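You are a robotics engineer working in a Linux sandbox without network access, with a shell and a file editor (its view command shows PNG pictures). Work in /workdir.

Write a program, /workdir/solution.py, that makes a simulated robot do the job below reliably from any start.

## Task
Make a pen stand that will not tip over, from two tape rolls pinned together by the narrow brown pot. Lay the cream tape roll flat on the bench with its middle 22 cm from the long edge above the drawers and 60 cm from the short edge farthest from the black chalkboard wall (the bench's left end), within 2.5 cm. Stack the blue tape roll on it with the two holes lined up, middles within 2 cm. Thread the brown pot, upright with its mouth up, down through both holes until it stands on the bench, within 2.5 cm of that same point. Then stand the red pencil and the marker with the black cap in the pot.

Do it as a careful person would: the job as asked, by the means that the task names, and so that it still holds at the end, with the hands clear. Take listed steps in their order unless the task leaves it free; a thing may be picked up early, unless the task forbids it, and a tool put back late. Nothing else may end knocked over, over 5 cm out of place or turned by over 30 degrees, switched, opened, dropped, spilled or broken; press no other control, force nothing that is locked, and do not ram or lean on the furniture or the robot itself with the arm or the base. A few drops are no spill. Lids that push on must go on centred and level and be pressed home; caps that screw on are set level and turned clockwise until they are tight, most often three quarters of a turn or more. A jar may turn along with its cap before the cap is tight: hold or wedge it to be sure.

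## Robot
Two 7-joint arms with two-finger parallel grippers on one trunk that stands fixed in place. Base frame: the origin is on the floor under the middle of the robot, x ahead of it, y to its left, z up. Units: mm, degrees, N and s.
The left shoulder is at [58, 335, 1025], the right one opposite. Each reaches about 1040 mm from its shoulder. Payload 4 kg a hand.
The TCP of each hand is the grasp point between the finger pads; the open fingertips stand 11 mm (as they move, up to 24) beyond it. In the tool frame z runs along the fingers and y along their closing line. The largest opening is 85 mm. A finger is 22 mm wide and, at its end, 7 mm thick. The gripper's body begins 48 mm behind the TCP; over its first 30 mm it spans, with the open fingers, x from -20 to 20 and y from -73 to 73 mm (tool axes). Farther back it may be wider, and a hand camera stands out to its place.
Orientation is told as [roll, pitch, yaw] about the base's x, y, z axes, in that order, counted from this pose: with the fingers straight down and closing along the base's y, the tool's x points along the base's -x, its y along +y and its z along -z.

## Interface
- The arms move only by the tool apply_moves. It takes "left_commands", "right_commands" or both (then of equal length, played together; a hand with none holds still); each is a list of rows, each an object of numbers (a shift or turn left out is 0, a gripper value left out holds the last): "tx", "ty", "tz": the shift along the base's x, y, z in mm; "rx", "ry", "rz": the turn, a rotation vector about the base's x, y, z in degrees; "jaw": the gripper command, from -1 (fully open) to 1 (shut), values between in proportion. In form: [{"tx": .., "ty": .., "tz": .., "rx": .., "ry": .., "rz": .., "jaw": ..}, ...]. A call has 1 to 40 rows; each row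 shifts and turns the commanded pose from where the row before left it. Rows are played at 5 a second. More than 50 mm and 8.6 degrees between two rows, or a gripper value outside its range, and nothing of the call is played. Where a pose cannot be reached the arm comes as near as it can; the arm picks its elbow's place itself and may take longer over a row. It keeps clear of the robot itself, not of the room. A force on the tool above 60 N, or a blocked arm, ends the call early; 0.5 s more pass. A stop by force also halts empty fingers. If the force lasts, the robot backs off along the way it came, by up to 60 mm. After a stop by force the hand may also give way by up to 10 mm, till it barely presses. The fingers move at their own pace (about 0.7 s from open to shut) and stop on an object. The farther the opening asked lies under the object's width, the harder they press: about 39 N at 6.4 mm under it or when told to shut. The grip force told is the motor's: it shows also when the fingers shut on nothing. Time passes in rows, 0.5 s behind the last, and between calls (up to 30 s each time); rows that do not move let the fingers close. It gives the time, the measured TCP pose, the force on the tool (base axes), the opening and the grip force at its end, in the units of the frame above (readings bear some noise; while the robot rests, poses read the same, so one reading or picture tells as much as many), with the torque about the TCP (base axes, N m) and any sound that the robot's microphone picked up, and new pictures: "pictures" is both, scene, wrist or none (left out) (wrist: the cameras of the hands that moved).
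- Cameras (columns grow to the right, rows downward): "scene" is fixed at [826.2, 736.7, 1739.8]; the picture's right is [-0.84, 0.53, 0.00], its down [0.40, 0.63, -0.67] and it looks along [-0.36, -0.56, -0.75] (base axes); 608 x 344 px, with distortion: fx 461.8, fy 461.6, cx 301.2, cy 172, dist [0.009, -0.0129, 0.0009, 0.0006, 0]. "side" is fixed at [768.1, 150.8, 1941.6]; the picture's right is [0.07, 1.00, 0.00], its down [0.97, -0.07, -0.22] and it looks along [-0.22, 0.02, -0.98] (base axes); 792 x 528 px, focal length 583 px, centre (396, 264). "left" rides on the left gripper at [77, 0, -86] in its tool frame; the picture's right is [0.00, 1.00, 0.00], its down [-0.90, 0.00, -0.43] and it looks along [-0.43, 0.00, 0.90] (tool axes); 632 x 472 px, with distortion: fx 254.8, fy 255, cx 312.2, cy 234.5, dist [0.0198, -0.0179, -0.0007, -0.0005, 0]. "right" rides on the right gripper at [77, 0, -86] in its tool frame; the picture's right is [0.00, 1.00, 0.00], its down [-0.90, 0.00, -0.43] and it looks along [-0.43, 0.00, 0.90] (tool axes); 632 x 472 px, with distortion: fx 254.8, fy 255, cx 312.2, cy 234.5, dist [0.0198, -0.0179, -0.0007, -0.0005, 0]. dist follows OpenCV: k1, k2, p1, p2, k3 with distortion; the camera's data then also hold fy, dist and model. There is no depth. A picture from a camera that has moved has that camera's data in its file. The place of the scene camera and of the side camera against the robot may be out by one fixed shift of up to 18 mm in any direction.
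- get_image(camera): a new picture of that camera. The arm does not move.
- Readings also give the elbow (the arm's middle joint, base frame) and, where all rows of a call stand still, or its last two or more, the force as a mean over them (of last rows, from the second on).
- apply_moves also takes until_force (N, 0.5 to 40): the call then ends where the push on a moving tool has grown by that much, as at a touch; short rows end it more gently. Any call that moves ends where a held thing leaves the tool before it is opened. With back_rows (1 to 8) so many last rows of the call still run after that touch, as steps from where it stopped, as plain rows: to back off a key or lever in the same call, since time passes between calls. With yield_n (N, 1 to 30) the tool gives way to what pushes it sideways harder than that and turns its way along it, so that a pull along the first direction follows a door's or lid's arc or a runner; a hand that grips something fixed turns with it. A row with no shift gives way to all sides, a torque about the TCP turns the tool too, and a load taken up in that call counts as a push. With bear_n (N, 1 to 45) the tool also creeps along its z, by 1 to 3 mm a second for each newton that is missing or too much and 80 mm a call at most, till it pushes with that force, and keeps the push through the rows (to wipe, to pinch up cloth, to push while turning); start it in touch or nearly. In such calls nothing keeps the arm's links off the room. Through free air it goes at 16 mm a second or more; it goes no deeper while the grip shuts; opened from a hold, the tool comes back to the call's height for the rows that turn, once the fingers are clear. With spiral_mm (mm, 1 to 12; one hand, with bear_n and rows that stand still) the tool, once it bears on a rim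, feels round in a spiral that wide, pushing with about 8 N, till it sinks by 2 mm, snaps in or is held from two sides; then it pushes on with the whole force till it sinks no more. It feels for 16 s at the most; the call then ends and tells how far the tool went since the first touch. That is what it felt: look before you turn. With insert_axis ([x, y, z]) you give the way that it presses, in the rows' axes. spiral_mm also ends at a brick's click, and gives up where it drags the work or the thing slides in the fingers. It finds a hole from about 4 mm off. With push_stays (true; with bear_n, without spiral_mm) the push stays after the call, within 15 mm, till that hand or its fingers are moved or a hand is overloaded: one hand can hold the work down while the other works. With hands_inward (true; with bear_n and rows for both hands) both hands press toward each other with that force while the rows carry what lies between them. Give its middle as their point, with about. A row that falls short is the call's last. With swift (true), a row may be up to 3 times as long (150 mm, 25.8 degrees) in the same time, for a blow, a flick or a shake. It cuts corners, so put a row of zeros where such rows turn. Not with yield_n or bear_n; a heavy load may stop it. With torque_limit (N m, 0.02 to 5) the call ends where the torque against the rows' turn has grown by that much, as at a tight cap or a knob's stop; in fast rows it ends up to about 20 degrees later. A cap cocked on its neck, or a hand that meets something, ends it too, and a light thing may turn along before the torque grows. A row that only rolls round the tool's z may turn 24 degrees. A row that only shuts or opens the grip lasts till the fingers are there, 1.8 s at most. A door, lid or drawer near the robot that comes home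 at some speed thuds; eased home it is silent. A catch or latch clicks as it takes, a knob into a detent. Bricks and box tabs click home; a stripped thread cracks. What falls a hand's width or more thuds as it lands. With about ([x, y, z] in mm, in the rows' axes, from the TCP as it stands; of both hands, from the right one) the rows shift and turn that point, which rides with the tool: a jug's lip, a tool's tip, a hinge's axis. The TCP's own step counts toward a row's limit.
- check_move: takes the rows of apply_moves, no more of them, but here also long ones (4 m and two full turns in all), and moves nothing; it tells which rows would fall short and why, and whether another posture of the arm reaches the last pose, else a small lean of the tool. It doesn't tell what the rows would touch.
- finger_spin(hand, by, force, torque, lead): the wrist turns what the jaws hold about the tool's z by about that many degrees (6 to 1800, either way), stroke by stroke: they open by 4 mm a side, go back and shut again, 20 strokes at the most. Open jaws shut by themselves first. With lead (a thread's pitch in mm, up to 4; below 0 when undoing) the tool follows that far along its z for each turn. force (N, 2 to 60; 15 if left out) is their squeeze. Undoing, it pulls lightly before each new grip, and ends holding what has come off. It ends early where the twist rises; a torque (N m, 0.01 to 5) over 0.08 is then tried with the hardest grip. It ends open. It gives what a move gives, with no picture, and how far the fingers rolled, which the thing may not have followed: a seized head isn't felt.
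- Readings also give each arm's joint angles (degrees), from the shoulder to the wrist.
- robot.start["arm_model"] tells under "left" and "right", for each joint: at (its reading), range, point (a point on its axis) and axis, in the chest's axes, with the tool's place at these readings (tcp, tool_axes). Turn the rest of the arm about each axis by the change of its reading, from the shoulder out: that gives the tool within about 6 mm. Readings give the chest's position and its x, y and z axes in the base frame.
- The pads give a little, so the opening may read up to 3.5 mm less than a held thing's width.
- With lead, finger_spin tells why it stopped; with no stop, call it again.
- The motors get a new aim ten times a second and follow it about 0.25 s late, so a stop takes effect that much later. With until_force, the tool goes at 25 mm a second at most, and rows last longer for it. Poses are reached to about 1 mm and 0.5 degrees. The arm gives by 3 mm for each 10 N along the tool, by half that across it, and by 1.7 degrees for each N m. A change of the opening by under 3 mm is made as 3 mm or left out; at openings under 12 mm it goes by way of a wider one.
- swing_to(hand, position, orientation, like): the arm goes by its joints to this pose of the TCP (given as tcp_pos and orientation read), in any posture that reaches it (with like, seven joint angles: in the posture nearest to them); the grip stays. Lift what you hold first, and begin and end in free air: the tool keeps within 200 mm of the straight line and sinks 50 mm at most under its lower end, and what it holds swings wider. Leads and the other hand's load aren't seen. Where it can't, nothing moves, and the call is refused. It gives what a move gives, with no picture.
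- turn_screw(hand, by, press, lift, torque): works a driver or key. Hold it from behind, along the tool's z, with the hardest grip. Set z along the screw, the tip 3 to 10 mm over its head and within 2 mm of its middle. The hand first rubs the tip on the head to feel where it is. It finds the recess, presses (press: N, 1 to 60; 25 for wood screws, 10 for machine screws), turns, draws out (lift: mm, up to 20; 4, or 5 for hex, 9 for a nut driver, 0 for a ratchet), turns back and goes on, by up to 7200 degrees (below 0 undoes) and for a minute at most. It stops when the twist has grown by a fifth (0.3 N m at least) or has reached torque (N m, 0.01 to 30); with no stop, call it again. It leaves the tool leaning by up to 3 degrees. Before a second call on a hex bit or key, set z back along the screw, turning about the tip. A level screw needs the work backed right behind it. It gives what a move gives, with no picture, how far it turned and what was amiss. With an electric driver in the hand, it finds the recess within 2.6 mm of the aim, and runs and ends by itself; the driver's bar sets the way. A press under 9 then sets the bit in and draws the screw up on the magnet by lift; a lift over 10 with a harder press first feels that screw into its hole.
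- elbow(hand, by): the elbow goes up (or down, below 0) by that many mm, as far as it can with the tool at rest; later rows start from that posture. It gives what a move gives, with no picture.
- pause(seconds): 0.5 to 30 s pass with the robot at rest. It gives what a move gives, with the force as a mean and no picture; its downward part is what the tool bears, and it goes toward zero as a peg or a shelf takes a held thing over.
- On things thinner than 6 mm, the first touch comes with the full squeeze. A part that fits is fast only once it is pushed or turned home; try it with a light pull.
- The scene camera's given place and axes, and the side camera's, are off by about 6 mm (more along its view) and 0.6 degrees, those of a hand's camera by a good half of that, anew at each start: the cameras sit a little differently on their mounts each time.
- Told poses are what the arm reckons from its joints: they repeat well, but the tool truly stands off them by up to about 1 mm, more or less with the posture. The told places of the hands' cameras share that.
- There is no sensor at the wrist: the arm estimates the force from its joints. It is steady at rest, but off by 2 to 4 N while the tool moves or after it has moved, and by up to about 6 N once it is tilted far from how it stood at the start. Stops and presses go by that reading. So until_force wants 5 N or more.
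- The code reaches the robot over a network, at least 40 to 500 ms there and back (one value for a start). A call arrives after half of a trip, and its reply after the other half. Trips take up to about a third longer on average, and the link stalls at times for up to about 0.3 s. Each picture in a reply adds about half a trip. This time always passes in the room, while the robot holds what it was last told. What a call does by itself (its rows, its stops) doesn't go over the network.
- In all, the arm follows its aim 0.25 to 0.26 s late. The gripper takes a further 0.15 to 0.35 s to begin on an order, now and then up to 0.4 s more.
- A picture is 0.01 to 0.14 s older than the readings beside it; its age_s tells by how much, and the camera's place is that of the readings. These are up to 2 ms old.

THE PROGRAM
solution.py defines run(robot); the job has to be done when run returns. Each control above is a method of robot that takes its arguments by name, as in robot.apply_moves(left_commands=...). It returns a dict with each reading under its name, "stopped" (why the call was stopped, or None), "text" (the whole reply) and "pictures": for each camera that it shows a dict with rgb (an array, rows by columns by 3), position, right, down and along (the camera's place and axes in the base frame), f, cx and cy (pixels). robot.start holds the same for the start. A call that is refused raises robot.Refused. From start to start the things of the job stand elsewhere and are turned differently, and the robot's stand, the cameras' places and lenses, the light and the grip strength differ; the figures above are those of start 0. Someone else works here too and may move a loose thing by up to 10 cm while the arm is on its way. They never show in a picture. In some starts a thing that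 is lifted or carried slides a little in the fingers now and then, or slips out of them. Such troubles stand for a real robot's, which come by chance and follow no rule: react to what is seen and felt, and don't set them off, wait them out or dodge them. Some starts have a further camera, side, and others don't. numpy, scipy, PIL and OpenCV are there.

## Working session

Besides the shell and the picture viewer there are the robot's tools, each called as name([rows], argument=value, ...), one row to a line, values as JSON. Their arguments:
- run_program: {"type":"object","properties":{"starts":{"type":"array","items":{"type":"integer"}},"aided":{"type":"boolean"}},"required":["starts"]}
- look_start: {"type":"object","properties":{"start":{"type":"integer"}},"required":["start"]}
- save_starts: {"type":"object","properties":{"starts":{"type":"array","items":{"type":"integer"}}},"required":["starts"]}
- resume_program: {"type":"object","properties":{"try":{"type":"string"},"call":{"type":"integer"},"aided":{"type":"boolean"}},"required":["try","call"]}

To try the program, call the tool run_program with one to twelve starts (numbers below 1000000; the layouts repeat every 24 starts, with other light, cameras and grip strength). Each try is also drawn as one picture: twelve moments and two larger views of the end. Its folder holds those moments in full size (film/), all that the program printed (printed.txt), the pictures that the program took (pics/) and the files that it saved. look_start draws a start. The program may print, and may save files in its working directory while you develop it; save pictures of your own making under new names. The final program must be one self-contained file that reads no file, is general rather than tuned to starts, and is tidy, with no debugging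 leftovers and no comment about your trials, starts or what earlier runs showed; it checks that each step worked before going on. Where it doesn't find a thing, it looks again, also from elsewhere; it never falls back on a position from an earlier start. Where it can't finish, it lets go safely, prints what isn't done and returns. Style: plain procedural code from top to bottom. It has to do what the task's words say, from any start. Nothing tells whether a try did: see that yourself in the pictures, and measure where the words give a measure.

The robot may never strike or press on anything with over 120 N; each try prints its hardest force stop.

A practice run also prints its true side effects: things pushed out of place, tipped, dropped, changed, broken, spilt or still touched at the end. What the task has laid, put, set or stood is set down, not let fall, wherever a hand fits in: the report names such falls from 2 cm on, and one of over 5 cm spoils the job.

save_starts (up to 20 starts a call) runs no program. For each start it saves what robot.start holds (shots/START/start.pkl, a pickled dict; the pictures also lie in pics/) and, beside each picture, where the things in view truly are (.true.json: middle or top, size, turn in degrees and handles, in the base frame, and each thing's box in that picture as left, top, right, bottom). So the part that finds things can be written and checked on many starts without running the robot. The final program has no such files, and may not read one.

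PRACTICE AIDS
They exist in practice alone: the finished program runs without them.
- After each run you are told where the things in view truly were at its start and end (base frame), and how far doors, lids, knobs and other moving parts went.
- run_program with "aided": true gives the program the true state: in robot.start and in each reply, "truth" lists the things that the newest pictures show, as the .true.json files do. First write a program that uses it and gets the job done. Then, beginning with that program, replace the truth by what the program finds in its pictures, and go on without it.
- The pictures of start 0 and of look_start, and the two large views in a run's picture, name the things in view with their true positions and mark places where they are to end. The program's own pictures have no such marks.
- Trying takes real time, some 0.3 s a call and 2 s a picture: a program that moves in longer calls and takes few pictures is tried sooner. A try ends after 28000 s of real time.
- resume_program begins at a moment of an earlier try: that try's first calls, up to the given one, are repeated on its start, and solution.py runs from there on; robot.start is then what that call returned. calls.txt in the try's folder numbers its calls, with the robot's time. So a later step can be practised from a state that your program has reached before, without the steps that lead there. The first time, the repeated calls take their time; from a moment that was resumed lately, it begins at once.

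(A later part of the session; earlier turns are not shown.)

View /workdir/runs/026_start2409/film.png

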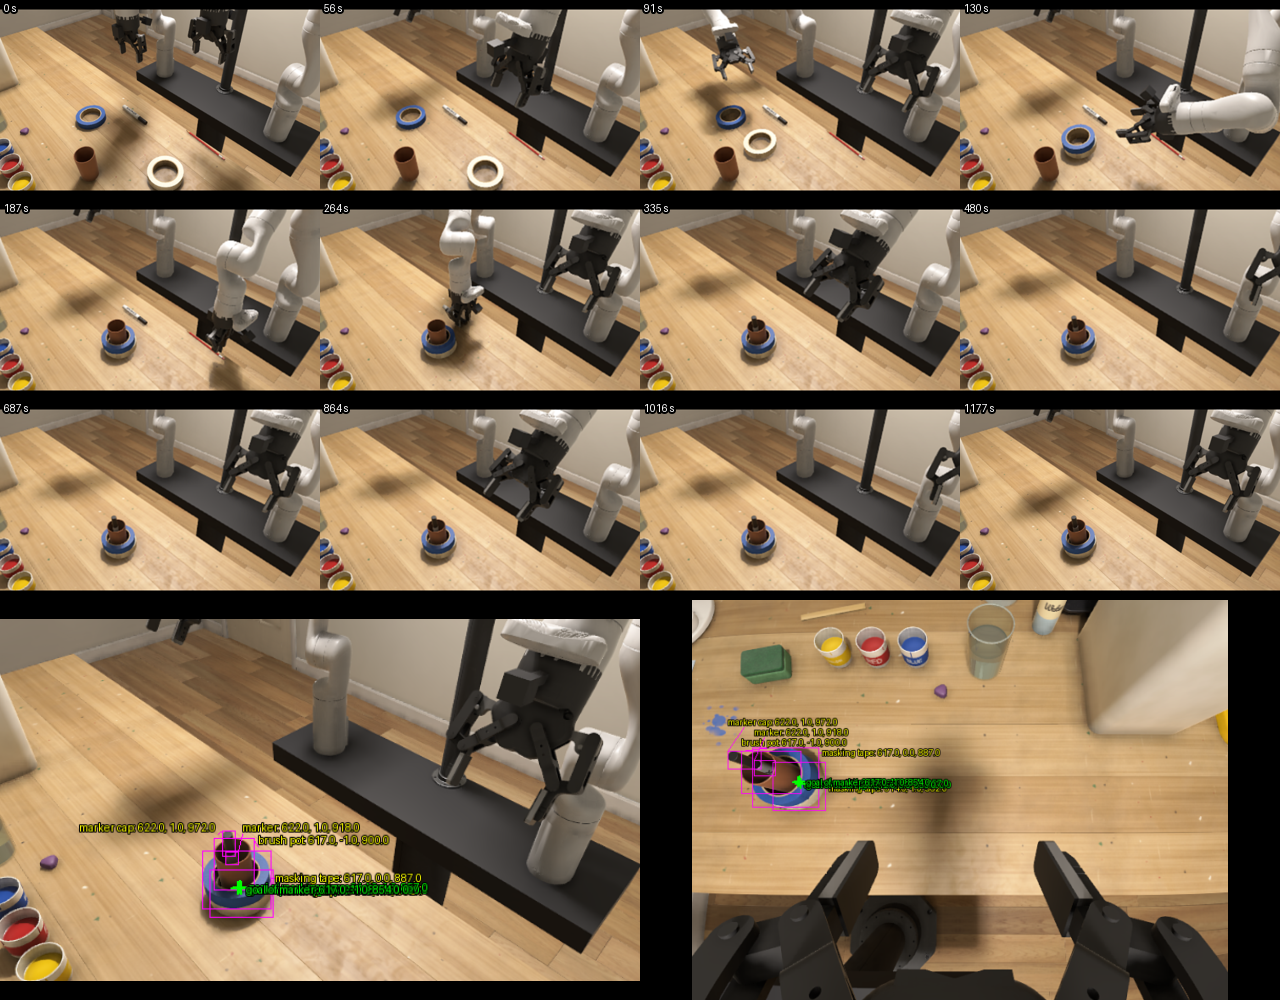

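```bash
cd /workdir && ls runs/026_start2409/pics | head -80 | tr '\n' ' '; echo; sed -n 1,420p dev/main.py
```

```text
000_left.json 000_left.png 000_right.json 000_right.png 000_scene.json 000_scene.png 000_side.json 000_side.png 005_left.json 005_left.png 006_right.json 006_right.png 011_left.json 011_left.png 012_right.json 012_right.png 022_left.json 022_left.png 023_right.json 023_right.png 026_left.json 026_left.png 028_left.json 028_left.png 032_left.json 032_left.png 037_left.json 037_left.png 038_right.json 038_right.png 049_left.json 049_left.png 050_right.json 050_right.png 053_right.json 053_right.png 056_right.json 056_right.png 059_right.json 059_right.png 065_left.json 065_left.png 066_right.json 066_right.png 076_left.json 076_left.png 077_right.json 077_right.png 080_left.json 080_left.png 082_left.json 082_left.png 086_left.json 086_left.png 091_left.json 091_left.png 092_right.json 092_right.png 102_left.json 102_left.png 103_right.json 103_right.png 105_left.json 105_left.png 107_left.json 107_left.png 113_left.json 113_left.png 120_left.json 120_left.png 121_right.json 121_right.png 125_left.json 125_left.png 126_right.json 126_right.png 130_left.json 130_left.png 131_right.json 131_right.png 
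"""Build a pen stand from two tape rolls and a pot, then stand a pencil and a marker in it.

The robot looks with both hand cameras, does the first step that is not yet done, and looks again.
Every thing of the job is a cylinder; its pose is a pair (centre, axis) in the base frame.
Lengths are in mm, angles in degrees, forces in N.
"""
from contextlib import suppress
from itertools import product
from types import SimpleNamespace

import cv2
import numpy as np
from scipy import ndimage, optimize
from scipy.spatial.transform import Rotation

# The job
FROM_FRONT_EDGE, FROM_LEFT_END = 220.0, 600.0
CREAM, BLUE, POT, PENCIL, MARKER = "cream roll", "blue roll", "brown pot", "red pencil", "marker"
STEPS = (CREAM, BLUE, POT, PENCIL, MARKER)
ROLLS, PENS = (CREAM, BLUE), (PENCIL, MARKER)
MAX_ROUNDS, MAX_SETBACKS = 32, 18

# The things; an axis points from the foot to the pot's mouth or the marker's cap
RADIUS = {CREAM: 56.0, BLUE: 56.0, POT: 30.0, PENCIL: 4.0, MARKER: 8.5}
FOOT_RADIUS = {**RADIUS, POT: 25.3}
LENGTH = {CREAM: 25.0, BLUE: 25.0, POT: 100.0, PENCIL: 172.0, MARKER: 138.0}
COLOURED_LENGTH = {**LENGTH, PENCIL: 136.0}
HOLE_RADIUS, TAPE_INNER_RADIUS = 38.0, 41.0
POT_FLOOR, POT_FLOOR_RADIUS = 4.0, 22.5
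CAP, CAP_LENGTH = "marker's cap", 45.0
GRIP_WIDTH = {CREAM: 19.0, BLUE: 19.0, POT: 57.0, PENCIL: 7.5, MARKER: 16.0}

# The robot
HANDS = ("left", "right")
SIDE = {"left": 1, "right": -1}
OTHER = {"left": "right", "right": "left"}
SHOULDER_AHEAD, SHOULDER_ASIDE = 58.0, 335.0
UPPER_ARM, FOREARM, WRIST_TO_TCP = 421.0, 314.0, 309.5
FULL_OPENING = 85.0
EASY_POSTURE = [0.0, -10.0, 0.0, 100.0, 0.0, 55.0, 0.0]

# Places to look from, as (ahead, outward, up) from the shoulder and the tool's tilt; the first is the rest pose
LOOKOUTS = ((430, 0, 165, 35), (490, -110, 150, 22), (560, -60, 190, 50), (400, 130, 200, 35))

# Distances from a grasp at which the hand stops to look, and heights above its seat at which a load does
FAR_OFF, NEAR_BY = 110.0, 50.0
HOVER = {CREAM: 25.0, BLUE: 28.0, POT: 76.0, PENCIL: 126.0, MARKER: 124.0}

# Outline match above which a thing counts as seen; at 1.4 times as much, no other place is searched
SEEN = {CREAM: 0.3, BLUE: 0.4, POT: 0.33, PENCIL: 0.33, MARKER: 0.33}

UP = np.array([0.0, 0.0, 1.0])
GRID = 4.0
GRID_X, GRID_Y = np.arange(240.0, 1240.0, GRID), np.arange(-800.0, 800.0, GRID)


class Setback(Exception):
    """A step did not work out: the robot lets go safely, looks again and tries anew."""


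# ---------------------------------------------------------------- geometry

def unit(v):
    return v / np.maximum(np.linalg.norm(v, axis=-1, keepdims=True), 1e-9)


def across(v, axis):
    """The part of a vector that is square to an axis."""
    return v - (v * axis).sum(-1, keepdims=True) * axis


def level(heading):
    """The horizontal unit vector with this heading."""
    return np.array([np.cos(np.radians(heading)), np.sin(np.radians(heading)), 0.0])


def bearing(v):
    return np.degrees(np.arctan2(v[..., 1], v[..., 0]))


def wrap(angle):
    return (angle + 180.0) % 360.0 - 180.0


def apart(a, b):
    """Horizontal distance."""
    return np.linalg.norm((a - b)[..., :2], axis=-1)


def angle_between(a, b):
    return np.degrees(np.arccos(np.clip(a @ b, -1.0, 1.0)))


def turn_between(a, b):
    """The angle between two sets of axes."""
    return np.degrees(np.arccos(np.clip((np.sum(a * b) - 1) / 2, -1.0, 1.0)))


def ramp(x, low, high):
    return np.clip((x - low) / (high - low), 0.0, 1.0)


def turn_onto(a, b):
    """The smallest rotation that takes direction a to direction b."""
    return Rotation.from_rotvec(unit(np.cross(a, b)) * np.radians(angle_between(a, b))).as_matrix()


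def plane(xs, ys, height):
    return np.stack(np.meshgrid(xs, ys, [height], indexing="ij"), -1)[:, :, 0]


def frame(heading, tilt, bank=0.0):
    """Tool axes as columns: fingers down, camera toward the heading, then banked and tilted up that way."""
    euler = np.stack([heading, bank + 0 * tilt, -tilt], -1)
    return Rotation.from_euler("ZXY", euler, degrees=True).as_matrix() * [1, -1, -1]


def attitude(turn):
    """Heading, tilt and bank of tool axes."""
    heading, bank, pitch = Rotation.from_matrix(turn * [1, -1, -1]).as_euler("ZXY", degrees=True)
    return heading, -pitch, bank


def tool_pose(cell, hand):
    turn = Rotation.from_euler("xyz", cell.now[hand + "_orientation"], degrees=True).as_matrix()
    return np.array(cell.now[hand + "_tcp_pos"], float), turn * [-1, 1, -1]


def jaw_width(cell, hand):
    return float(np.clip(cell.now[hand + "_gripper_width"], 0.0, FULL_OPENING))


def fingertip(opening):
    """How far the fingertips stand beyond the TCP."""
    return np.sqrt(57.0 ** 2 - (opening / 2 - 6.3) ** 2) - 33.0


def hand_parts(opening):
    """Corners of blocks that enclose fingers, palm, wrist, plug and camera, in the tool frame."""
    def section(xs, ys, z):
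        return [(x, y, z) for x in xs for y in ys]

    half, tip = opening / 2, fingertip(opening)
    parts = []
    for s in (1, -1):
        parts.append(section((-11, 11), (s * half, s * (half + 7)), tip)
                     + section((-11, 11), (s * half, s * (half + 12)), tip - 38))
        parts.append(section((-14, 14), (s * (half - 3), s * (half + 24)), tip - 42)
                     + section((-20, 20), (s * 3, s * 73), -75))
    parts.append(section((-20, 20), (-35, 35), -48) + section((-38, 38), (-42, 42), -78))
    parts.append(section((-38, 38), (-42, 42), -78) + section((-47, 47), (-47, 47), -WRIST_TO_TCP))
    parts.append(section((-68, -35), (-22, 22), -98) + section((-68, -35), (-22, 22), -140))
    parts.append(section((55, 100), (-24, 24), -78) + section((35, 100), (-45, 45), -200))
    return np.array(parts, float)


def hand_points(opening):
    """Points that fill the hand, in the tool frame."""
    clouds = []
    for block in hand_parts(opening).reshape(-1, 2, 2, 2, 3):
        for direction in range(3):
            a, b = np.split(block, 2, direction)
            shares = np.linspace(0, 1, int(np.linalg.norm(b - a, axis=-1).max() / 12) + 2)
            block = np.concatenate([a + share * (b - a) for share in shares], direction)
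        clouds.append(block.reshape(-1, 3))
    return np.vstack(clouds)


def surface(name, pose, spacing=3.0, closed=False):
    """Points that cover a thing; closed covers its holes as well."""
    centre, axis = pose
    half, hole = LENGTH[name] / 2, HOLE_RADIUS if name in ROLLS and not closed else 0.0
    corners = np.array([(hole, -half), (FOOT_RADIUS[name], -half), (RADIUS[name], half), (hole, half)])
    corners = corners[:3] if name == POT and not closed else corners
    profile = np.vstack([np.linspace(a, b, int(np.linalg.norm(b - a) / spacing) + 2)
                         for a, b in zip(corners, corners[1:])])
    ring = np.array([level(a) for a in np.linspace(0, 360, int(2 * np.pi * RADIUS[name] / spacing) + 4)])
    ring = ring @ turn_onto(UP, axis).T
    return (centre + profile[:, 1, None, None] * axis + profile[:, 0, None, None] * ring).reshape(-1, 3)


def stands(pose):
    return abs(pose[1][2]) > 0.7


def off_footprint(name, pose, points):
    """Horizontal distance of points from the ground that a thing covers, negative inside it."""
    centre, axis = pose
    spine = centre + np.linspace(-0.5, 0.5, 40)[:, None] * LENGTH[name] * axis
    return apart(points[..., None, :], spine).min(-1) - RADIUS[name]


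# ---------------------------------------------------------------- pictures

def project(view, points):
    """Pixel coordinates of points; those behind the camera fall far outside the picture."""
    local = (points - view["eye"]) @ view["axes"]
    depth = np.maximum(local[..., 2], 1.0)
    x, y = np.clip(local[..., 0] / depth, -9, 9), np.clip(local[..., 1] / depth, -9, 9)
    k1, k2, p1, p2 = view["dist"][:4]
    r2 = np.minimum(x * x + y * y, 2.6)
    gain = 1 + k1 * r2 + k2 * r2 * r2
    u = x * gain + 2 * p1 * x * y + p2 * (r2 + 2 * x * x)
    v = y * gain + 2 * p2 * x * y + p1 * (r2 + 2 * y * y)
    return np.stack([view["cx"] + view["f"] * u, view["cy"] + view["fy"] * v], -1) - 0.5


def sample(image, pixels):
    """Image values at a two-dimensional array of pixels, NaN outside the image."""
    return cv2.remap(image, pixels.astype(np.float32), None, cv2.INTER_LINEAR,
                     borderMode=cv2.BORDER_CONSTANT, borderValue=(np.nan,) * 3)


def mean_seen(layers):
    """Mean over views that leaves out what a view does not see; NaN where none does."""
    count = np.isfinite(layers).sum(0)
    return np.where(count > 0, np.nansum(layers, 0) / np.maximum(count, 1), np.nan)


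def mount_error(cell, camera, view):
    """The shift of a hand camera, along its own axes, that puts the fingers where they are seen."""
    position, turn = tool_pose(cell, camera)
    half, tip = jaw_width(cell, camera) / 2, fingertip(jaw_width(cell, camera)) - 2.0
    points, normals = [], []
    for s in (1, -1):
        corners = np.array([(11, s * (half + 7), tip - 14), (11, s * (half + 7), tip), (11, s * half, tip),
                            (-11, s * half, tip), (-11, s * half, tip - 28)])
        for a, b in zip(corners, corners[1:]):
            edge = position + np.linspace(a, b, 12)[2:-2] @ turn.T
            along = unit(np.diff(project(view, edge[[0, -1]]), axis=0)[0])
            points += list(edge)
            normals += [1.5 * s * np.array([-along[1], along[0]])] * len(edge)
    warmth = cv2.GaussianBlur(1.5 * view["rgb"][..., 0] - view["rgb"][..., 2], (0, 0), 1.0)
    best = np.zeros(3)
    for step, count in ((1.0, 12), (0.2, 5)):
        shifts = best + step * np.array(list(product(range(-count, count + 1), repeat=3)))
        pixels = project(view, np.array(points) - (shifts @ view["axes"].T)[:, None])
        contrast = sample(warmth, pixels + normals) - sample(warmth, pixels - normals)
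        best = shifts[np.argmax(np.nansum(np.sign(contrast) * np.sqrt(np.abs(contrast)), 1))]
    return best


def skewed(view, skew):
    """The view with its camera turned about the TCP by a rotation vector in the camera's own axes."""
    turn = Rotation.from_rotvec(np.radians(view["axes"] @ skew)).as_matrix()
    return {**view, "axes": turn @ view["axes"], "eye": view["tcp"] + turn @ (view["eye"] - view["tcp"])}


def make_view(cell, camera, picture):
    """A picture with its corrected camera and its colours relative to the wood, NaN on the hands."""
    axes = np.column_stack([picture[key] for key in ("right", "down", "along")])
    view = {"axes": axes, "eye": np.array(picture["position"], float), "f": picture["f"],
            "fy": picture.get("fy", picture["f"]), "cx": picture["cx"], "cy": picture["cy"],
            "dist": picture.get("dist", np.zeros(5)), "rgb": picture["rgb"].astype(np.float32),
            "camera": camera, "tcp": tool_pose(cell, camera)[0]}
    if camera not in cell.mount:
        cell.mount[camera] = mount_error(cell, camera, view)
    view["eye"] += axes @ cell.mount[camera]
    view = skewed(view, cell.skew[camera])

    hidden = np.zeros(view["rgb"].shape[:2], np.uint8)
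    for hand in HANDS:
        position, turn = tool_pose(cell, hand)
        for corners in position + hand_parts(jaw_width(cell, hand))[:5 if hand == camera else None] @ turn.T:
            if ((corners - view["eye"]) @ axes[:, 2]).min() > 5:
                cv2.fillConvexPoly(hidden, cv2.convexHull(project(view, corners).astype(np.int32)), 1)

    logs = np.log(cv2.GaussianBlur(view["rgb"], (0, 0), 0.7) + 4)
    colour = np.dstack([logs[..., 0] - logs[..., 1], logs[..., 2] - logs[..., 1], logs.mean(2)])
    colour[cv2.dilate(hidden, np.ones((5, 5), np.uint8)) > 0] = np.nan
    around_goal = cell.goal + plane(np.arange(-190, 280, 8), np.arange(-450, 450, 8), 0)
    wood = sample(colour, project(view, around_goal)).reshape(-1, 3)
    wood = wood[wood[:, 0] - wood[:, 1] > 0.15]
    view["colour"] = colour - (np.median(wood, 0) if len(wood) > 50 else np.nanmedian(colour, (0, 1)))
    return view


def look(cell, *hands):
    return [make_view(cell, hand, cell.robot.get_image(camera=hand)["pictures"][hand]) for hand in hands]


def likeness(view, name):
    """Per pixel, from 0 to 1, how well the colour suits a thing."""
    if name not in view:
        red, blue, light = np.moveaxis(view["colour"], 2, 0)
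        cool = blue - red
        if name == CREAM:
            value = (0.65 * ramp(cool, 0.06, 0.26) + 0.35 * ramp(light, 0.0, 0.4)) * ramp(cool, 0.85, 0.65)
        elif name == BLUE:
            value = ramp(cool, 0.4, 0.95)
        elif name == POT:
            value = 0.75 * ramp(red, 0.06, 0.24) + 0.25 * ramp(light, -0.3, -1.3) * ramp(cool, 0.7, 0.4)
        elif name == PENCIL:
            value = ramp(red + blue, 0.1, 0.45) * ramp(cool, 0.85, 0.65)
        elif name == MARKER:
            value = ramp(cool, 0.12, 0.38) * ramp(cool, 0.9, 0.7)
        else:
            black = ramp(light, -0.5, -1.2) * ramp(red, 0.2, 0.08) * ramp(cool, 0.9, 0.7)
            value = np.maximum(black, likeness(view, MARKER))
        view[name] = np.ascontiguousarray(value, np.float32)
    return view[name]


def depth_image(cell, view, without=None):
    """Per pixel, the distance to the nearest of the things that are known; their dim insides count as hidden."""
    depth = np.full(view["rgb"].shape[:2], 5000, np.float32)
    for name, pose in cell.pose.items():
        if name != without:
            points = surface(name, pose, 2.0, closed=True)
            pixels = np.rint(project(view, points)).astype(int)
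            inside = ((pixels >= 0) & (pixels < depth.shape[::-1])).all(1)
            distance = np.linalg.norm(points[inside] - view["eye"], axis=1).astype(np.float32)
            np.minimum.at(depth, (pixels[inside, 1], pixels[inside, 0]), distance)
    return cv2.erode(depth, np.ones((4, 4), np.uint8))


# ---------------------------------------------------------------- the bench

def bench_edge(cell, views, outward, offsets, spans):
    """The first straight edge, going outward, at which the wood darkens or ends: its normal and its distance."""
    normals, strengths = [level(outward + skew) for skew in np.arange(-8.0, 8.5, 0.5)], []
    for normal in normals:
        points = cell.goal + offsets[:, None, None] * normal + spans[:, None] * np.cross(UP, normal)
        red, blue, light = np.moveaxis(mean_seen([sample(v["colour"], project(v, points)) for v in views]), 2, 0)
        wood = light - 2 * np.abs(blue - red)
        drop = np.sort(np.nan_to_num(np.minimum(wood[:-6], wood[1:-5]) - np.maximum(wood[5:-1], wood[6:])), axis=1)
        strengths.append(np.clip(drop[:, len(spans) // 3:len(spans) * 2 // 3], 0, 0.6).mean(1))
    profile = np.max(strengths, 0)
    if profile.max() < 0.06:
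        raise Setback("an edge of the bench is not to be seen")
    first = np.argmax(profile > 0.6 * profile.max())
    peak = first + np.argmax(profile[first:first + 8])
    normal = normals[np.argmax(np.array(strengths)[:, peak])]
    return normal, cell.goal @ normal + offsets[peak + 3]


def measure_edges(cell, views):
    """Find the bench's front edge and its left end, and from them the stand's place."""
    front = bench_edge(cell, views, 180, np.arange(60.0, 380.0, 2.0), np.arange(-450.0, 450.0, 6.0))
    left = bench_edge(cell, views, 90, np.arange(400.0, 800.0, 2.0), np.arange(-160.0, 300.0, 4.0))
    cell.edges = (front, left)
    cell.goal[:2] = np.linalg.solve([front[0][:2], left[0][:2]],
                                    [front[1] - FROM_FRONT_EDGE, left[1] - FROM_LEFT_END])


def on_bench(cell, points):
    return np.all([points @ normal < distance for normal, distance in cell.edges], 0)


def map_clutter(cell, views):
    """Heights above the bench up to which the views show something that is neither wood nor part of the job."""
    strange = []
    for view in views:
        value = ramp(np.abs(view["colour"][..., :2]).sum(2), 0.15, 0.3)
        value[cv2.erode(depth_image(cell, view), np.ones((5, 5), np.uint8)) < 4000] = np.nan
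        strange.append(np.ascontiguousarray(value, np.float32))
    solid = on_bench(cell, plane(GRID_X, GRID_Y, 0))
    cell.clutter = np.zeros(solid.shape)
    for height in range(12, 121, 12):
        points = plane(GRID_X, GRID_Y, cell.goal[2] + height)
        solid &= mean_seen([sample(s, project(view, points)) for view, s in zip(views, strange)]) > 0.7
        cell.clutter[ndimage.binary_opening(solid, np.ones((3, 3)))] = height + 6


def height_map(cell, without=None):
    """Heights above the bench of the things that are known."""
    heights = np.zeros((len(GRID_X), len(GRID_Y)))
    for name, pose in cell.pose.items():
        if name != without:
            points = surface(name, pose)
            np.maximum.at(heights, grid_index(points), points[:, 2] - cell.goal[2])
    return heights


def grid_index(points):
    return tuple(np.clip(np.rint((points[..., k] - ticks[0]) / GRID).astype(int), 0, len(ticks) - 1)
                 for k, ticks in enumerate((GRID_X, GRID_Y)))


def widened(heights, margin):
    size = 2 * round(margin / GRID) + 1
    return cv2.dilate(heights, cv2.getStructuringElement(cv2.MORPH_ELLIPSE, (size, size)))


def headroom(cell, heights, points):
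    """How far the lowest of the points stays above a height map."""
    return (points[..., 2] - cell.goal[2] - heights[grid_index(points)]).min(-1)


def free_spot(cell, hand, room, without=None):
    """A bare place on the bench, within easy reach of a hand and away from the stand's place."""
    ground = plane(GRID_X, GRID_Y, cell.goal[2])
    bare = (height_map(cell, without) + cell.clutter == 0) & on_bench(cell, ground) & (apart(ground, cell.goal) > 75)
    space = GRID * ndimage.distance_transform_edt(bare)
    handy = cell.goal + [-90, 230 * SIDE[hand], 0]
    return ground.reshape(-1, 3)[np.argmax(np.minimum(space, room) - 0.15 * apart(ground, handy))]


# ---------------------------------------------------------------- finding things

def outline_contrast(view, depth, name, centres, axes, margin):
    """For many poses: the summed contrast across the outline, the length of it that is seen, and its whole length."""
    half = COLOURED_LENGTH[name] / 2
    sight = view["eye"] - centres
    along, abeam = (sight * axes).sum(1, keepdims=True), across(sight, axes)
    facing = np.where(along < 0, -1.0, 1.0)
    tangent = np.arccos(np.minimum(1.0, RADIUS[name] / np.linalg.norm(abeam, axis=1, keepdims=True)))
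    e1 = unit(abeam)[:, None]
    e2 = np.cross(axes[:, None], e1)
    arc = np.linspace(0, 1, 5 if name in PENS else 24)
    line = np.linspace(-1, 1, 36 if name in PENS else 12)[1:-1]
    sweep = np.where(np.abs(along) > half, 2 * np.pi, 0.0) - 2 * tangent
    angle = np.hstack([tangent * (2 * arc - 1), tangent + 0 * line, tangent + sweep * arc, 0 * line - tangent])
    height = facing * np.concatenate([0 * arc - 1, line, 0 * arc + 1, -line])
    radius = np.interp(height, [-1, 1], [FOOT_RADIUS[name], RADIUS[name]])

    def loop(angles, r, h):
        spoke = np.cos(angles)[..., None] * e1 + np.sin(angles)[..., None] * e2
        return centres[:, None] + h[..., None] * axes[:, None] + np.asarray(r)[..., None] * spoke
```

```bash
cd /workdir && sed -n 420,800p dev/main.py
```

```text
    loops = [(loop(angle, np.maximum(radius - margin, 0.3 * radius), height * (half - margin)),
              loop(angle, radius + margin, height * (half + margin)))]
    if name in ROLLS:
        circle = np.linspace(0, 2 * np.pi, 36, endpoint=False)
        loops.append([loop(circle, TAPE_INNER_RADIUS + s * margin, facing * half) for s in (1, -1)])
    sums = np.zeros((3, len(centres)))
    for inside, outside in loops:
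        pixels = project(view, inside), project(view, outside)
        step = np.subtract(*(sample(likeness(view, name), side) for side in pixels))
        if name == MARKER:
            on_cap = height * half > half - CAP_LENGTH
            step[on_cap] = np.subtract(*(sample(likeness(view, CAP), side) for side in pixels))[on_cap]
        middle = (pixels[0] + pixels[1]) / 2
        step[sample(depth, middle) < np.linalg.norm(inside - view["eye"], axis=2) - 6] = np.nan
        if name in PENS:
            # Unlike the edge of something larger, a pen stands out on both of its sides
            step -= 0.25 * np.nan_to_num(np.abs(step - np.roll(step[:, ::-1], len(arc), 1)))
        length = np.minimum(np.linalg.norm(np.roll(middle, 1, 1) - np.roll(middle, -1, 1), axis=2) / 2, 40)
        sums += [np.nansum(step * length, 1), (np.isfinite(step) * length).sum(1), length.sum(1)]
    return sums


def fit(cell, views, name, pose, spread, basis=np.eye(3), pivot=None):
    """The pose near a guess whose outline suits the views best, by the cross-entropy method.

    spread holds the likely shifts along the columns of basis and turns about them; zeros lock them.
    Returns the match, near 1 for a clear outline and near 0 for none, and the pose.
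    """
    centre, axis = pose
    pivot = centre if pivot is None else pivot
    spread = np.array(spread, float)
    free = spread > 0
    depths = [depth_image(cell, view, name) for view in views]

    def poses(offsets):
        moves = np.zeros((len(offsets), 6))
        moves[:, free] = offsets * spread[free]
        turns = Rotation.from_rotvec(np.radians(moves[:, 3:] @ basis.T))
        return pivot + turns.apply(centre - pivot) + moves[:, :3] @ basis.T, turns.apply(axis)

    def match(offsets, margin):
        contrast, seen, whole = np.moveaxis(
            [outline_contrast(v, depth, name, *poses(offsets), margin) for v, depth in zip(views, depths)], 1, 0)
        return contrast.sum(0) / (seen.sum(0) + 0.16 * whole.min(0) + 1)

    mean, covariance = np.zeros(free.sum()), np.eye(free.sum())
    for margin in (6, 6, 5, 4, 3, 2.5, 2.5, 2.5, 2.5):
        offsets = cell.random.multivariate_normal(mean, covariance, 60 * free.sum())
        best = offsets[np.argsort(match(offsets, margin) - 0.004 * (offsets ** 2).sum(1))[-5 * free.sum():]]
        mean, covariance = best.mean(0), 1.3 * np.cov(best.T) + 0.08 * covariance
    centres, axes = poses(mean[None])
    return match(mean[None], 2.5)[0], (centres[0], axes[0])


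def fit_resting(cell, views, name, pose):
    """Fit a thing that may have slid and turned, but has kept its height and its lean."""
    return fit(cell, views, name, pose, (8, 8, 0, 0, 0, 0 if pose[1][2] == 1 else 4))


def fit_in_pot(cell, views, name, pose):
    """Fit a pen of which little more than the part above the pot's rim shows."""
    return fit(cell, views, name, pose, (8, 8, 4, 6, 6, 0), pivot=pose[0] + 30 * pose[1])


def lying_pot_near(cell, views, centre):
    """The likeliest pose of a lying pot, of which the views laid flat give only a rough place."""
    ticks = range(-40, 41, 8)
    poses = [(centre + (x, y, 0), level(heading)) for x, y, heading in product(ticks, ticks, range(0, 180, 15))]
    contrast = sum(outline_contrast(view, depth_image(cell, view), POT, *np.swapaxes(poses, 0, 1), 7)[0]
                   for view in views)
    return poses[np.argmax(contrast)]


def resting_guesses(cell, views, name, support, allowed=True):
    """The few allowed places where the views, laid flat, look most like a thing resting at this height."""
    ticks = np.arange(-24, 25) * GRID
    patch = plane(ticks, ticks, 0)
    shapes = []
    if name not in PENS:
        radius = apart(patch, 0)
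        disc = (radius < RADIUS[name]) & (radius >= (TAPE_INNER_RADIUS if name in ROLLS else 0))
        shapes.append((LENGTH[name], LENGTH[name] / 2, {None: disc}))
    if name not in ROLLS:
        radius = (RADIUS[name] + FOOT_RADIUS[name]) / 2
        bars = {h: (np.abs(patch @ level(h)) < COLOURED_LENGTH[name] / 2) & (np.abs(patch @ level(h + 90)) < radius)
                for h in range(0, 180, 15 if name == POT else 4)}
        shapes.append((radius, radius, bars))
    guesses = []
    for face_height, centre_height, masks in shapes:
        points = plane(GRID_X, GRID_Y, support + face_height)
        flat = np.nan_to_num(mean_seen([sample(likeness(v, name), project(v, points)) for v in views]))
        responses = []
        for mask in masks.values():
            rim = ndimage.binary_dilation(mask, iterations=3) & ~mask
            responses.append(cv2.filter2D(flat.astype(np.float32), -1, mask / mask.sum() - rim / rim.sum()))
        strength = np.max(responses, 0) * allowed
        for _ in range(3):
            peak = np.unravel_index(np.argmax(strength), strength.shape)
            heading = list(masks)[np.argmax([response[peak] for response in responses])]
            centre = points[peak] + (centre_height - face_height) * UP
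            if heading is None:
                guesses.append((centre, UP))
            elif name == POT:
                guesses.append(lying_pot_near(cell, views, centre))
            else:
                guesses += [(centre, sign * level(heading)) for sign in ((1, -1) if name == MARKER else (1,))]
            strength[apart(points, centre) < 45] = 0
    return guesses


def right_way_round(cell, views, name, pose):
    """Make an axis point up, to the wide end of a lying pot, or to the dark cap of a lying marker."""
    centre, axis = pose
    if stands(pose):
        return centre, axis * np.sign(axis[2])
    if name == POT:
        as_is, reverse = (sum(fit_resting(cell, [v], name, (centre, s * axis))[0] for v in views) for s in (1, -1))
        return centre, -axis if reverse > as_is else axis
    if name == MARKER:
        ends = centre + np.outer((1, -1), np.arange(36, 62, 2))[..., None] * axis
        light = mean_seen(np.hstack([sample(v["colour"], project(v, ends))[..., 2] for v in views]).T)
        return centre, -axis if light[0] > light[1] else axis
    return pose


def best_of(fits):
    return max(fits, key=lambda found: found[0], default=(0.0, None))


def locate(cell, views, name):
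    """Find a thing: first where it was last seen, then all over the bench and on top of the other things."""
    known, score, pose = cell.pose.pop(name, None), 0.0, None
    if name in PENS and POT in cell.pose and (known is None or stands(known)):
        floor = cell.pose[POT][0] - (LENGTH[POT] / 2 - POT_FLOOR) * UP
        leans = [UP] + [unit(UP + 0.25 * level(heading)) for heading in range(0, 360, 60)]
        guesses = [(floor + lean * LENGTH[name] / 2, lean) for lean in leans] + ([known] if known else [])
        score, pose = best_of(fit_in_pot(cell, views, name, guess) for guess in guesses)
    elif known:
        score, pose = fit_resting(cell, views, name, known)

    others, ground = height_map(cell), plane(GRID_X, GRID_Y, 0)
    for support in (0, 25, 50):
        allowed = on_bench(cell, ground) & ((widened(others, 50) > support - 5) | (apart(ground, cell.goal) < 30))
        if score < 1.4 * SEEN[name] or support == 0 and known is None:
            guesses = resting_guesses(cell, views, name, cell.goal[2] + support, allowed)
            fits = [fit_resting(cell, views, name, guess) for guess in guesses]
            # The farther a find lies from the work place, the more it has to convince
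            found = best_of((s - 0.2 * ramp(apart(p[0], cell.goal), 300, 550), p) for s, p in fits)
            if found[0] > score + 0.05:
                score, pose = found

    # Only what meets another thing can lie askew, and a pot on the bench that leans but little rights itself
    if pose and others[grid_index(surface(name, pose))].max() > 0:
        askew_score, askew = fit(cell, views, name, pose, (8, 8, 9, 9, 9, 4))
        lowest = surface(name, askew)[:, 2].min() - cell.goal[2]
        unstable = name == POT and lowest < 8 and angle_between(askew[1], UP) < 20
        if askew_score > score + 0.12 and lowest > -8 and not unstable:
            score, pose = askew_score, askew
    if score > SEEN[name]:
        cell.pose[name] = right_way_round(cell, views, name, pose)
    return score


def locate_all(cell, views, names):
    """Find things. The blue roll hides the cream one when it lies on it, and shows that by its height."""
    for name in sorted(names, key=lambda name: name != BLUE):
        blue = cell.pose.get(BLUE)
        if name == CREAM and blue and blue[0][2] > cell.goal[2] + LENGTH[CREAM] + 5 and blue[1][2] > 0.98:
            if CREAM not in cell.pose or apart(blue[0], cell.pose[CREAM][0]) > RADIUS[CREAM]:
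                cell.pose[CREAM] = np.array([*blue[0][:2], cell.goal[2] + LENGTH[CREAM] / 2]), UP
        else:
            locate(cell, views, name)


def bench_height(cell, views):
    """The height of the bench, to within a few mm, from the blue roll that lies on it."""
    score, pose = best_of(fit(cell, views, BLUE, resting_guesses(cell, views, BLUE, height)[0], (8, 8, 14, 0, 0, 0))
                          for height in cell.goal[2] + np.arange(-90, 91, 30))
    if score < SEEN[BLUE]:
        raise Setback(f"the {BLUE} is not to be seen")
    return pose[0][2] - LENGTH[BLUE] / 2


def align_cameras(cell, views):
    """Find the slight turns of the two cameras with which all views agree on the rolls and the pot."""
    names = [name for name in (CREAM, BLUE, POT) if name in cell.pose]
    fits = [(view, k, *fit_resting(cell, [view], name, cell.pose[name]))
            for view in views for k, name in enumerate(names)]
    sightings = [(view, k, pose[0]) for view, k, score, pose in fits if score > 1.2 * SEEN[names[k]]]

    def misfit(unknowns):
        skews, shifts = dict(zip(HANDS, unknowns[:6].reshape(2, 3))), unknowns[6:].reshape(-1, 2)
        pixels = [project(skewed(view, skews[view["camera"]]), cell.pose[names[k]][0] + [*shifts[k], 0])
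                  - project(view, seen) for view, k, seen in sightings]
        return np.concatenate([1.5 * unknowns[:6], *pixels])

    best = optimize.least_squares(misfit, np.zeros(6 + 2 * len(names)), loss="soft_l1").x
    skews = dict(zip(HANDS, best[:6].reshape(2, 3)))
    cell.skew = {hand: cell.skew[hand] + skews[hand] for hand in HANDS}
    return [skewed(view, skews[view["camera"]]) for view in views]


# ---------------------------------------------------------------- moving the arms

def radial(cell, hand, point):
    """The heading from a shoulder to a point."""
    return bearing(point - cell.shoulder[hand])


def jaw(opening):
    return float(1 - 2 * opening / FULL_OPENING)


def play(cell, hand, rows, **options):
    """Play rows with one hand and check its load; tells whether the rows ended early."""
    for first in range(0, len(rows), 40):
        cell.now = cell.robot.apply_moves(**{hand + "_commands": rows[first:first + 40]}, **options)
        if cell.load and abs(jaw_width(cell, cell.load.hand) - GRIP_WIDTH[cell.load.name]) > 5.5:
            name, cell.load = cell.load.name, None
            cell.pose.pop(name, None)
            cell.redo.add(name)
            raise Setback(f"the {name} is not between the fingers")
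        if cell.now["stopped"]:
            return True
    return False


def set_jaws(cell, hand, opening):
    play(cell, hand, [{"jaw": jaw(opening)}])


def follow(cell, hand, path, step, opening=None, **options):
    """Lead a hand through waypoints (x, y, z, heading, tilt, bank), of which the first is its present pose."""
    change = np.diff(path, axis=0)
    effort = np.maximum(np.linalg.norm(change[:, :3], axis=1) / step, np.linalg.norm(change[:, 3:], axis=1) / 6.5)
    marks = np.concatenate([[0], np.cumsum(effort + 1e-6)])
    ticks = np.linspace(0, marks[-1], int(marks[-1]) + 2)
    stops = np.column_stack([np.interp(ticks, marks, column) for column in path.T])
    turns = frame(*stops[:, 3:].T)
    spins = np.degrees(Rotation.from_matrix(turns[1:] @ turns[:-1].transpose(0, 2, 1)).as_rotvec())
    rows = [dict(zip(("tx", "ty", "tz", "rx", "ry", "rz"), row))
            for row in np.hstack([np.diff(stops[:, :3], axis=0), spins]).tolist()]
    if opening is not None:
        rows[len(rows) * 2 // 3]["jaw"] = jaw(opening)
    return play(cell, hand, rows, **options)


def slide(cell, hand, position, turn=None, step=20.0, **options):
    """Move a hand along a straight line; tells whether it was stopped on the way."""
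    start, start_turn = tool_pose(cell, hand)
    before = np.array(attitude(start_turn))
    after = before if turn is None else before + wrap(attitude(turn) - before)
    return follow(cell, hand, np.array([[*start, *before], [*position, *after]]), step, **options)


def miss(cell, hand, position, turn):
    """How far a hand is off a pose, counting a degree like 2 mm."""
    at, axes = tool_pose(cell, hand)
    return np.linalg.norm(at - position) + 2 * turn_between(axes, turn)


def strain(cell, hand, position, turn):
    """What a tool pose costs the arm: nothing when it is at ease, infinitely much when it can't get there."""
    to_wrist = position - WRIST_TO_TCP * turn[:, 2] - cell.shoulder[hand]
    stretch, along = np.linalg.norm(to_wrist), unit(to_wrist)
    if not 255 < stretch < 724 or turn[2, 2] > 0.2 or abs(turn[2, 1]) > 0.55:
        return np.inf
    cos = (stretch ** 2 + FOREARM ** 2 - UPPER_ARM ** 2) / (2 * stretch * FOREARM)
    forearm = cos * along - np.sqrt(1 - cos ** 2) * unit(across(UP, along))
    heading, tilt, _ = attitude(turn)
    swing = abs(wrap(heading - radial(cell, hand, position)))
    if angle_between(forearm, turn[:, 2]) > 112 or swing > 150:
        return np.inf
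    return 40 * ramp(stretch, 670, 724) + swing * (0.1 + 0.5 * ramp(tilt, 10, 40))


def route(cell, hand, position, turn, opening, detour):
    """Waypoints that lead a hand and its load over the things on the way, bowed toward the shoulder by a detour."""
    start, start_turn = tool_pose(cell, hand)
    before, after = np.array(attitude(start_turn)), np.array(attitude(turn))
    share = np.linspace(0, 1, 61)[:, None]
    positions = start + share * (position - start)
    positions -= detour * np.sin(np.pi * share) * unit((positions - cell.shoulder[hand]) * [1, 1, 0])
    radials = radial(cell, hand, positions)

    # Headings count from the arm's plane, so that the wrist never winds through its end stop
    wound = -SIDE[hand] * cell.now[hand + "_joint angles"][6]
    wound = wound if abs(wound) > 100 else 0.0
    before[0], after[0] = wound + wrap(before[0] - radials[0] - wound), wrap(after[0] - radials[-1])
    # The hand swings out of that plane while it points down the most, far from where the wrist is straight
    first = np.clip(before[1] / (before[1] - after[1] + 1e-6), 0.01, 0.99)
    tilting = first * ramp(share, 0, 0.6 * first) + (1 - first) * ramp(share, 0.4 + 0.6 * first, 1)
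    swinging = ramp(share, 0.4 * first, 0.6 + 0.4 * first)
    attitudes = before + np.hstack([swinging, tilting, swinging]) * (after - before) + radials[:, None] * [1, 0, 0]

    load = cell.load if cell.load and cell.load.hand == hand else None
    points, clearance = hand_points(max(jaw_width(cell, hand), opening or 0)), 15.0
    if load:
        # A load may sag in the fingers, and swing if it is turned far
        points = np.vstack([points, surface(load.name, load.pose, 6.0)])
        clearance = 24 + 16 * ramp(turn_between(start_turn, turn), 60, 160)
    heights = widened(np.maximum(height_map(cell, load and load.name), np.minimum(cell.clutter, 45)), 16)
    swept = positions[:, None] + points @ frame(*attitudes.T).transpose(0, 2, 1)
    needed = np.maximum(0, clearance - headroom(cell, heights, swept))
    lift = (needed - 400 * np.abs(share - share.T)).max(1)
    path = np.hstack([positions, attitudes])
    return np.vstack([path[0], path + lift[:, None] * [0, 0, 1, 0, 0, 0], path[-1]])


def travel(cell, hand, position, turn, opening=None):
    """Move a hand to a pose by the straightest route that stays within the arm's reach."""
    path = min((route(cell, hand, position, turn, opening, detour) for detour in (0, 70, 140, 210)),
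               key=lambda way: sum(np.isinf(strain(cell, hand, row[:3], frame(*row[3:]))) for row in way[4:-4:2]))
    if follow(cell, hand, path, 25.0 if cell.load else 40.0, opening):
        raise Setback(f"the {hand} arm was stopped on its way")
    if 3 < miss(cell, hand, position, turn) < 40:
        slide(cell, hand, position, turn)
    if miss(cell, hand, position, turn) > 12:
        raise Setback(f"the {hand} hand did not get where it should")


def go_to_lookout(cell, hand, lookout):
    ahead, outward, up, tilt = lookout
    position = cell.shoulder[hand] + [ahead, SIDE[hand] * outward, up]
    turn = frame(radial(cell, hand, position), tilt)
    if miss(cell, hand, position, turn) > 6 or jaw_width(cell, hand) < 80:
        travel(cell, hand, position, turn, FULL_OPENING)
    if np.abs(np.array(cell.now[hand + "_joint angles"])[[2, 4]]).max() > 30:
        # Unwind a twisted arm, where that can be done
        with suppress(cell.robot.Refused):
            cell.now = cell.robot.swing_to(hand=hand, position=cell.now[hand + "_tcp_pos"],
                                           orientation=cell.now[hand + "_orientation"], like=EASY_POSTURE)


def look_from(cell, lookout):
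    """Views of the bench from both hands; the lower hand moves first."""
    for hand in sorted(HANDS, key=lambda h: tool_pose(cell, h)[0][2]):
        go_to_lookout(cell, hand, lookout)
    return look(cell, *HANDS)


def feel_for_support(cell, hand, position, depth):
    """Lower a hand through a position till it bears; gives the height above that position, or None."""
    stopped = (slide(cell, hand, position + 8 * UP, step=10.0, until_force=8)
               or slide(cell, hand, position - depth * UP, step=2.5, until_force=6))
    return tool_pose(cell, hand)[0][2] - position[2] if stopped else None


def rise(cell, hand, height, opening=None):
    start, turn = tool_pose(cell, hand)
    follow(cell, hand, np.array([[*(start + h * UP), *attitude(turn)] for h in (0, height)]), 15.0, opening)


# ---------------------------------------------------------------- choosing how to hold a thing

def obstacles(cell, without):
    """Height maps, each with the cost of reaching into it."""
    things = height_map(cell, without)
    return [(things, np.inf), (widened(things, 4), 60), (widened(things, 10), 25), (widened(things, 18), 10),
            (widened(cell.clutter, 4), 50)]


def crowding(cell, maps, points):
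    return sum(cost for heights, cost in maps if headroom(cell, heights, points) < 0)


def grips(name):
    """Ways to hold a thing, each with a cost.

    A grip is the angle between the fingers and the thing's downward axis, the place of the TCP
    (toward the fingers' side of approach, across, along the axis), and the opening.
    """
    if name in ROLLS:
        for angle, side in product((10, 20, 30, 40, 50), (1, -1)):
            sin, cos = np.sin(np.radians(angle)), np.cos(np.radians(angle))
            yield 0.4 * angle, angle, (-14 * sin, 47 * side, 24 * cos + 11 * sin - 8.5), 46.0
    elif name == POT:
        for angle in (30, 40, 50, 60, 70, 80, 110, 125, 140):
            along = 35 if angle < 90 else -20
            yield 0.2 * angle, angle, (-3, 0, along), FULL_OPENING
```

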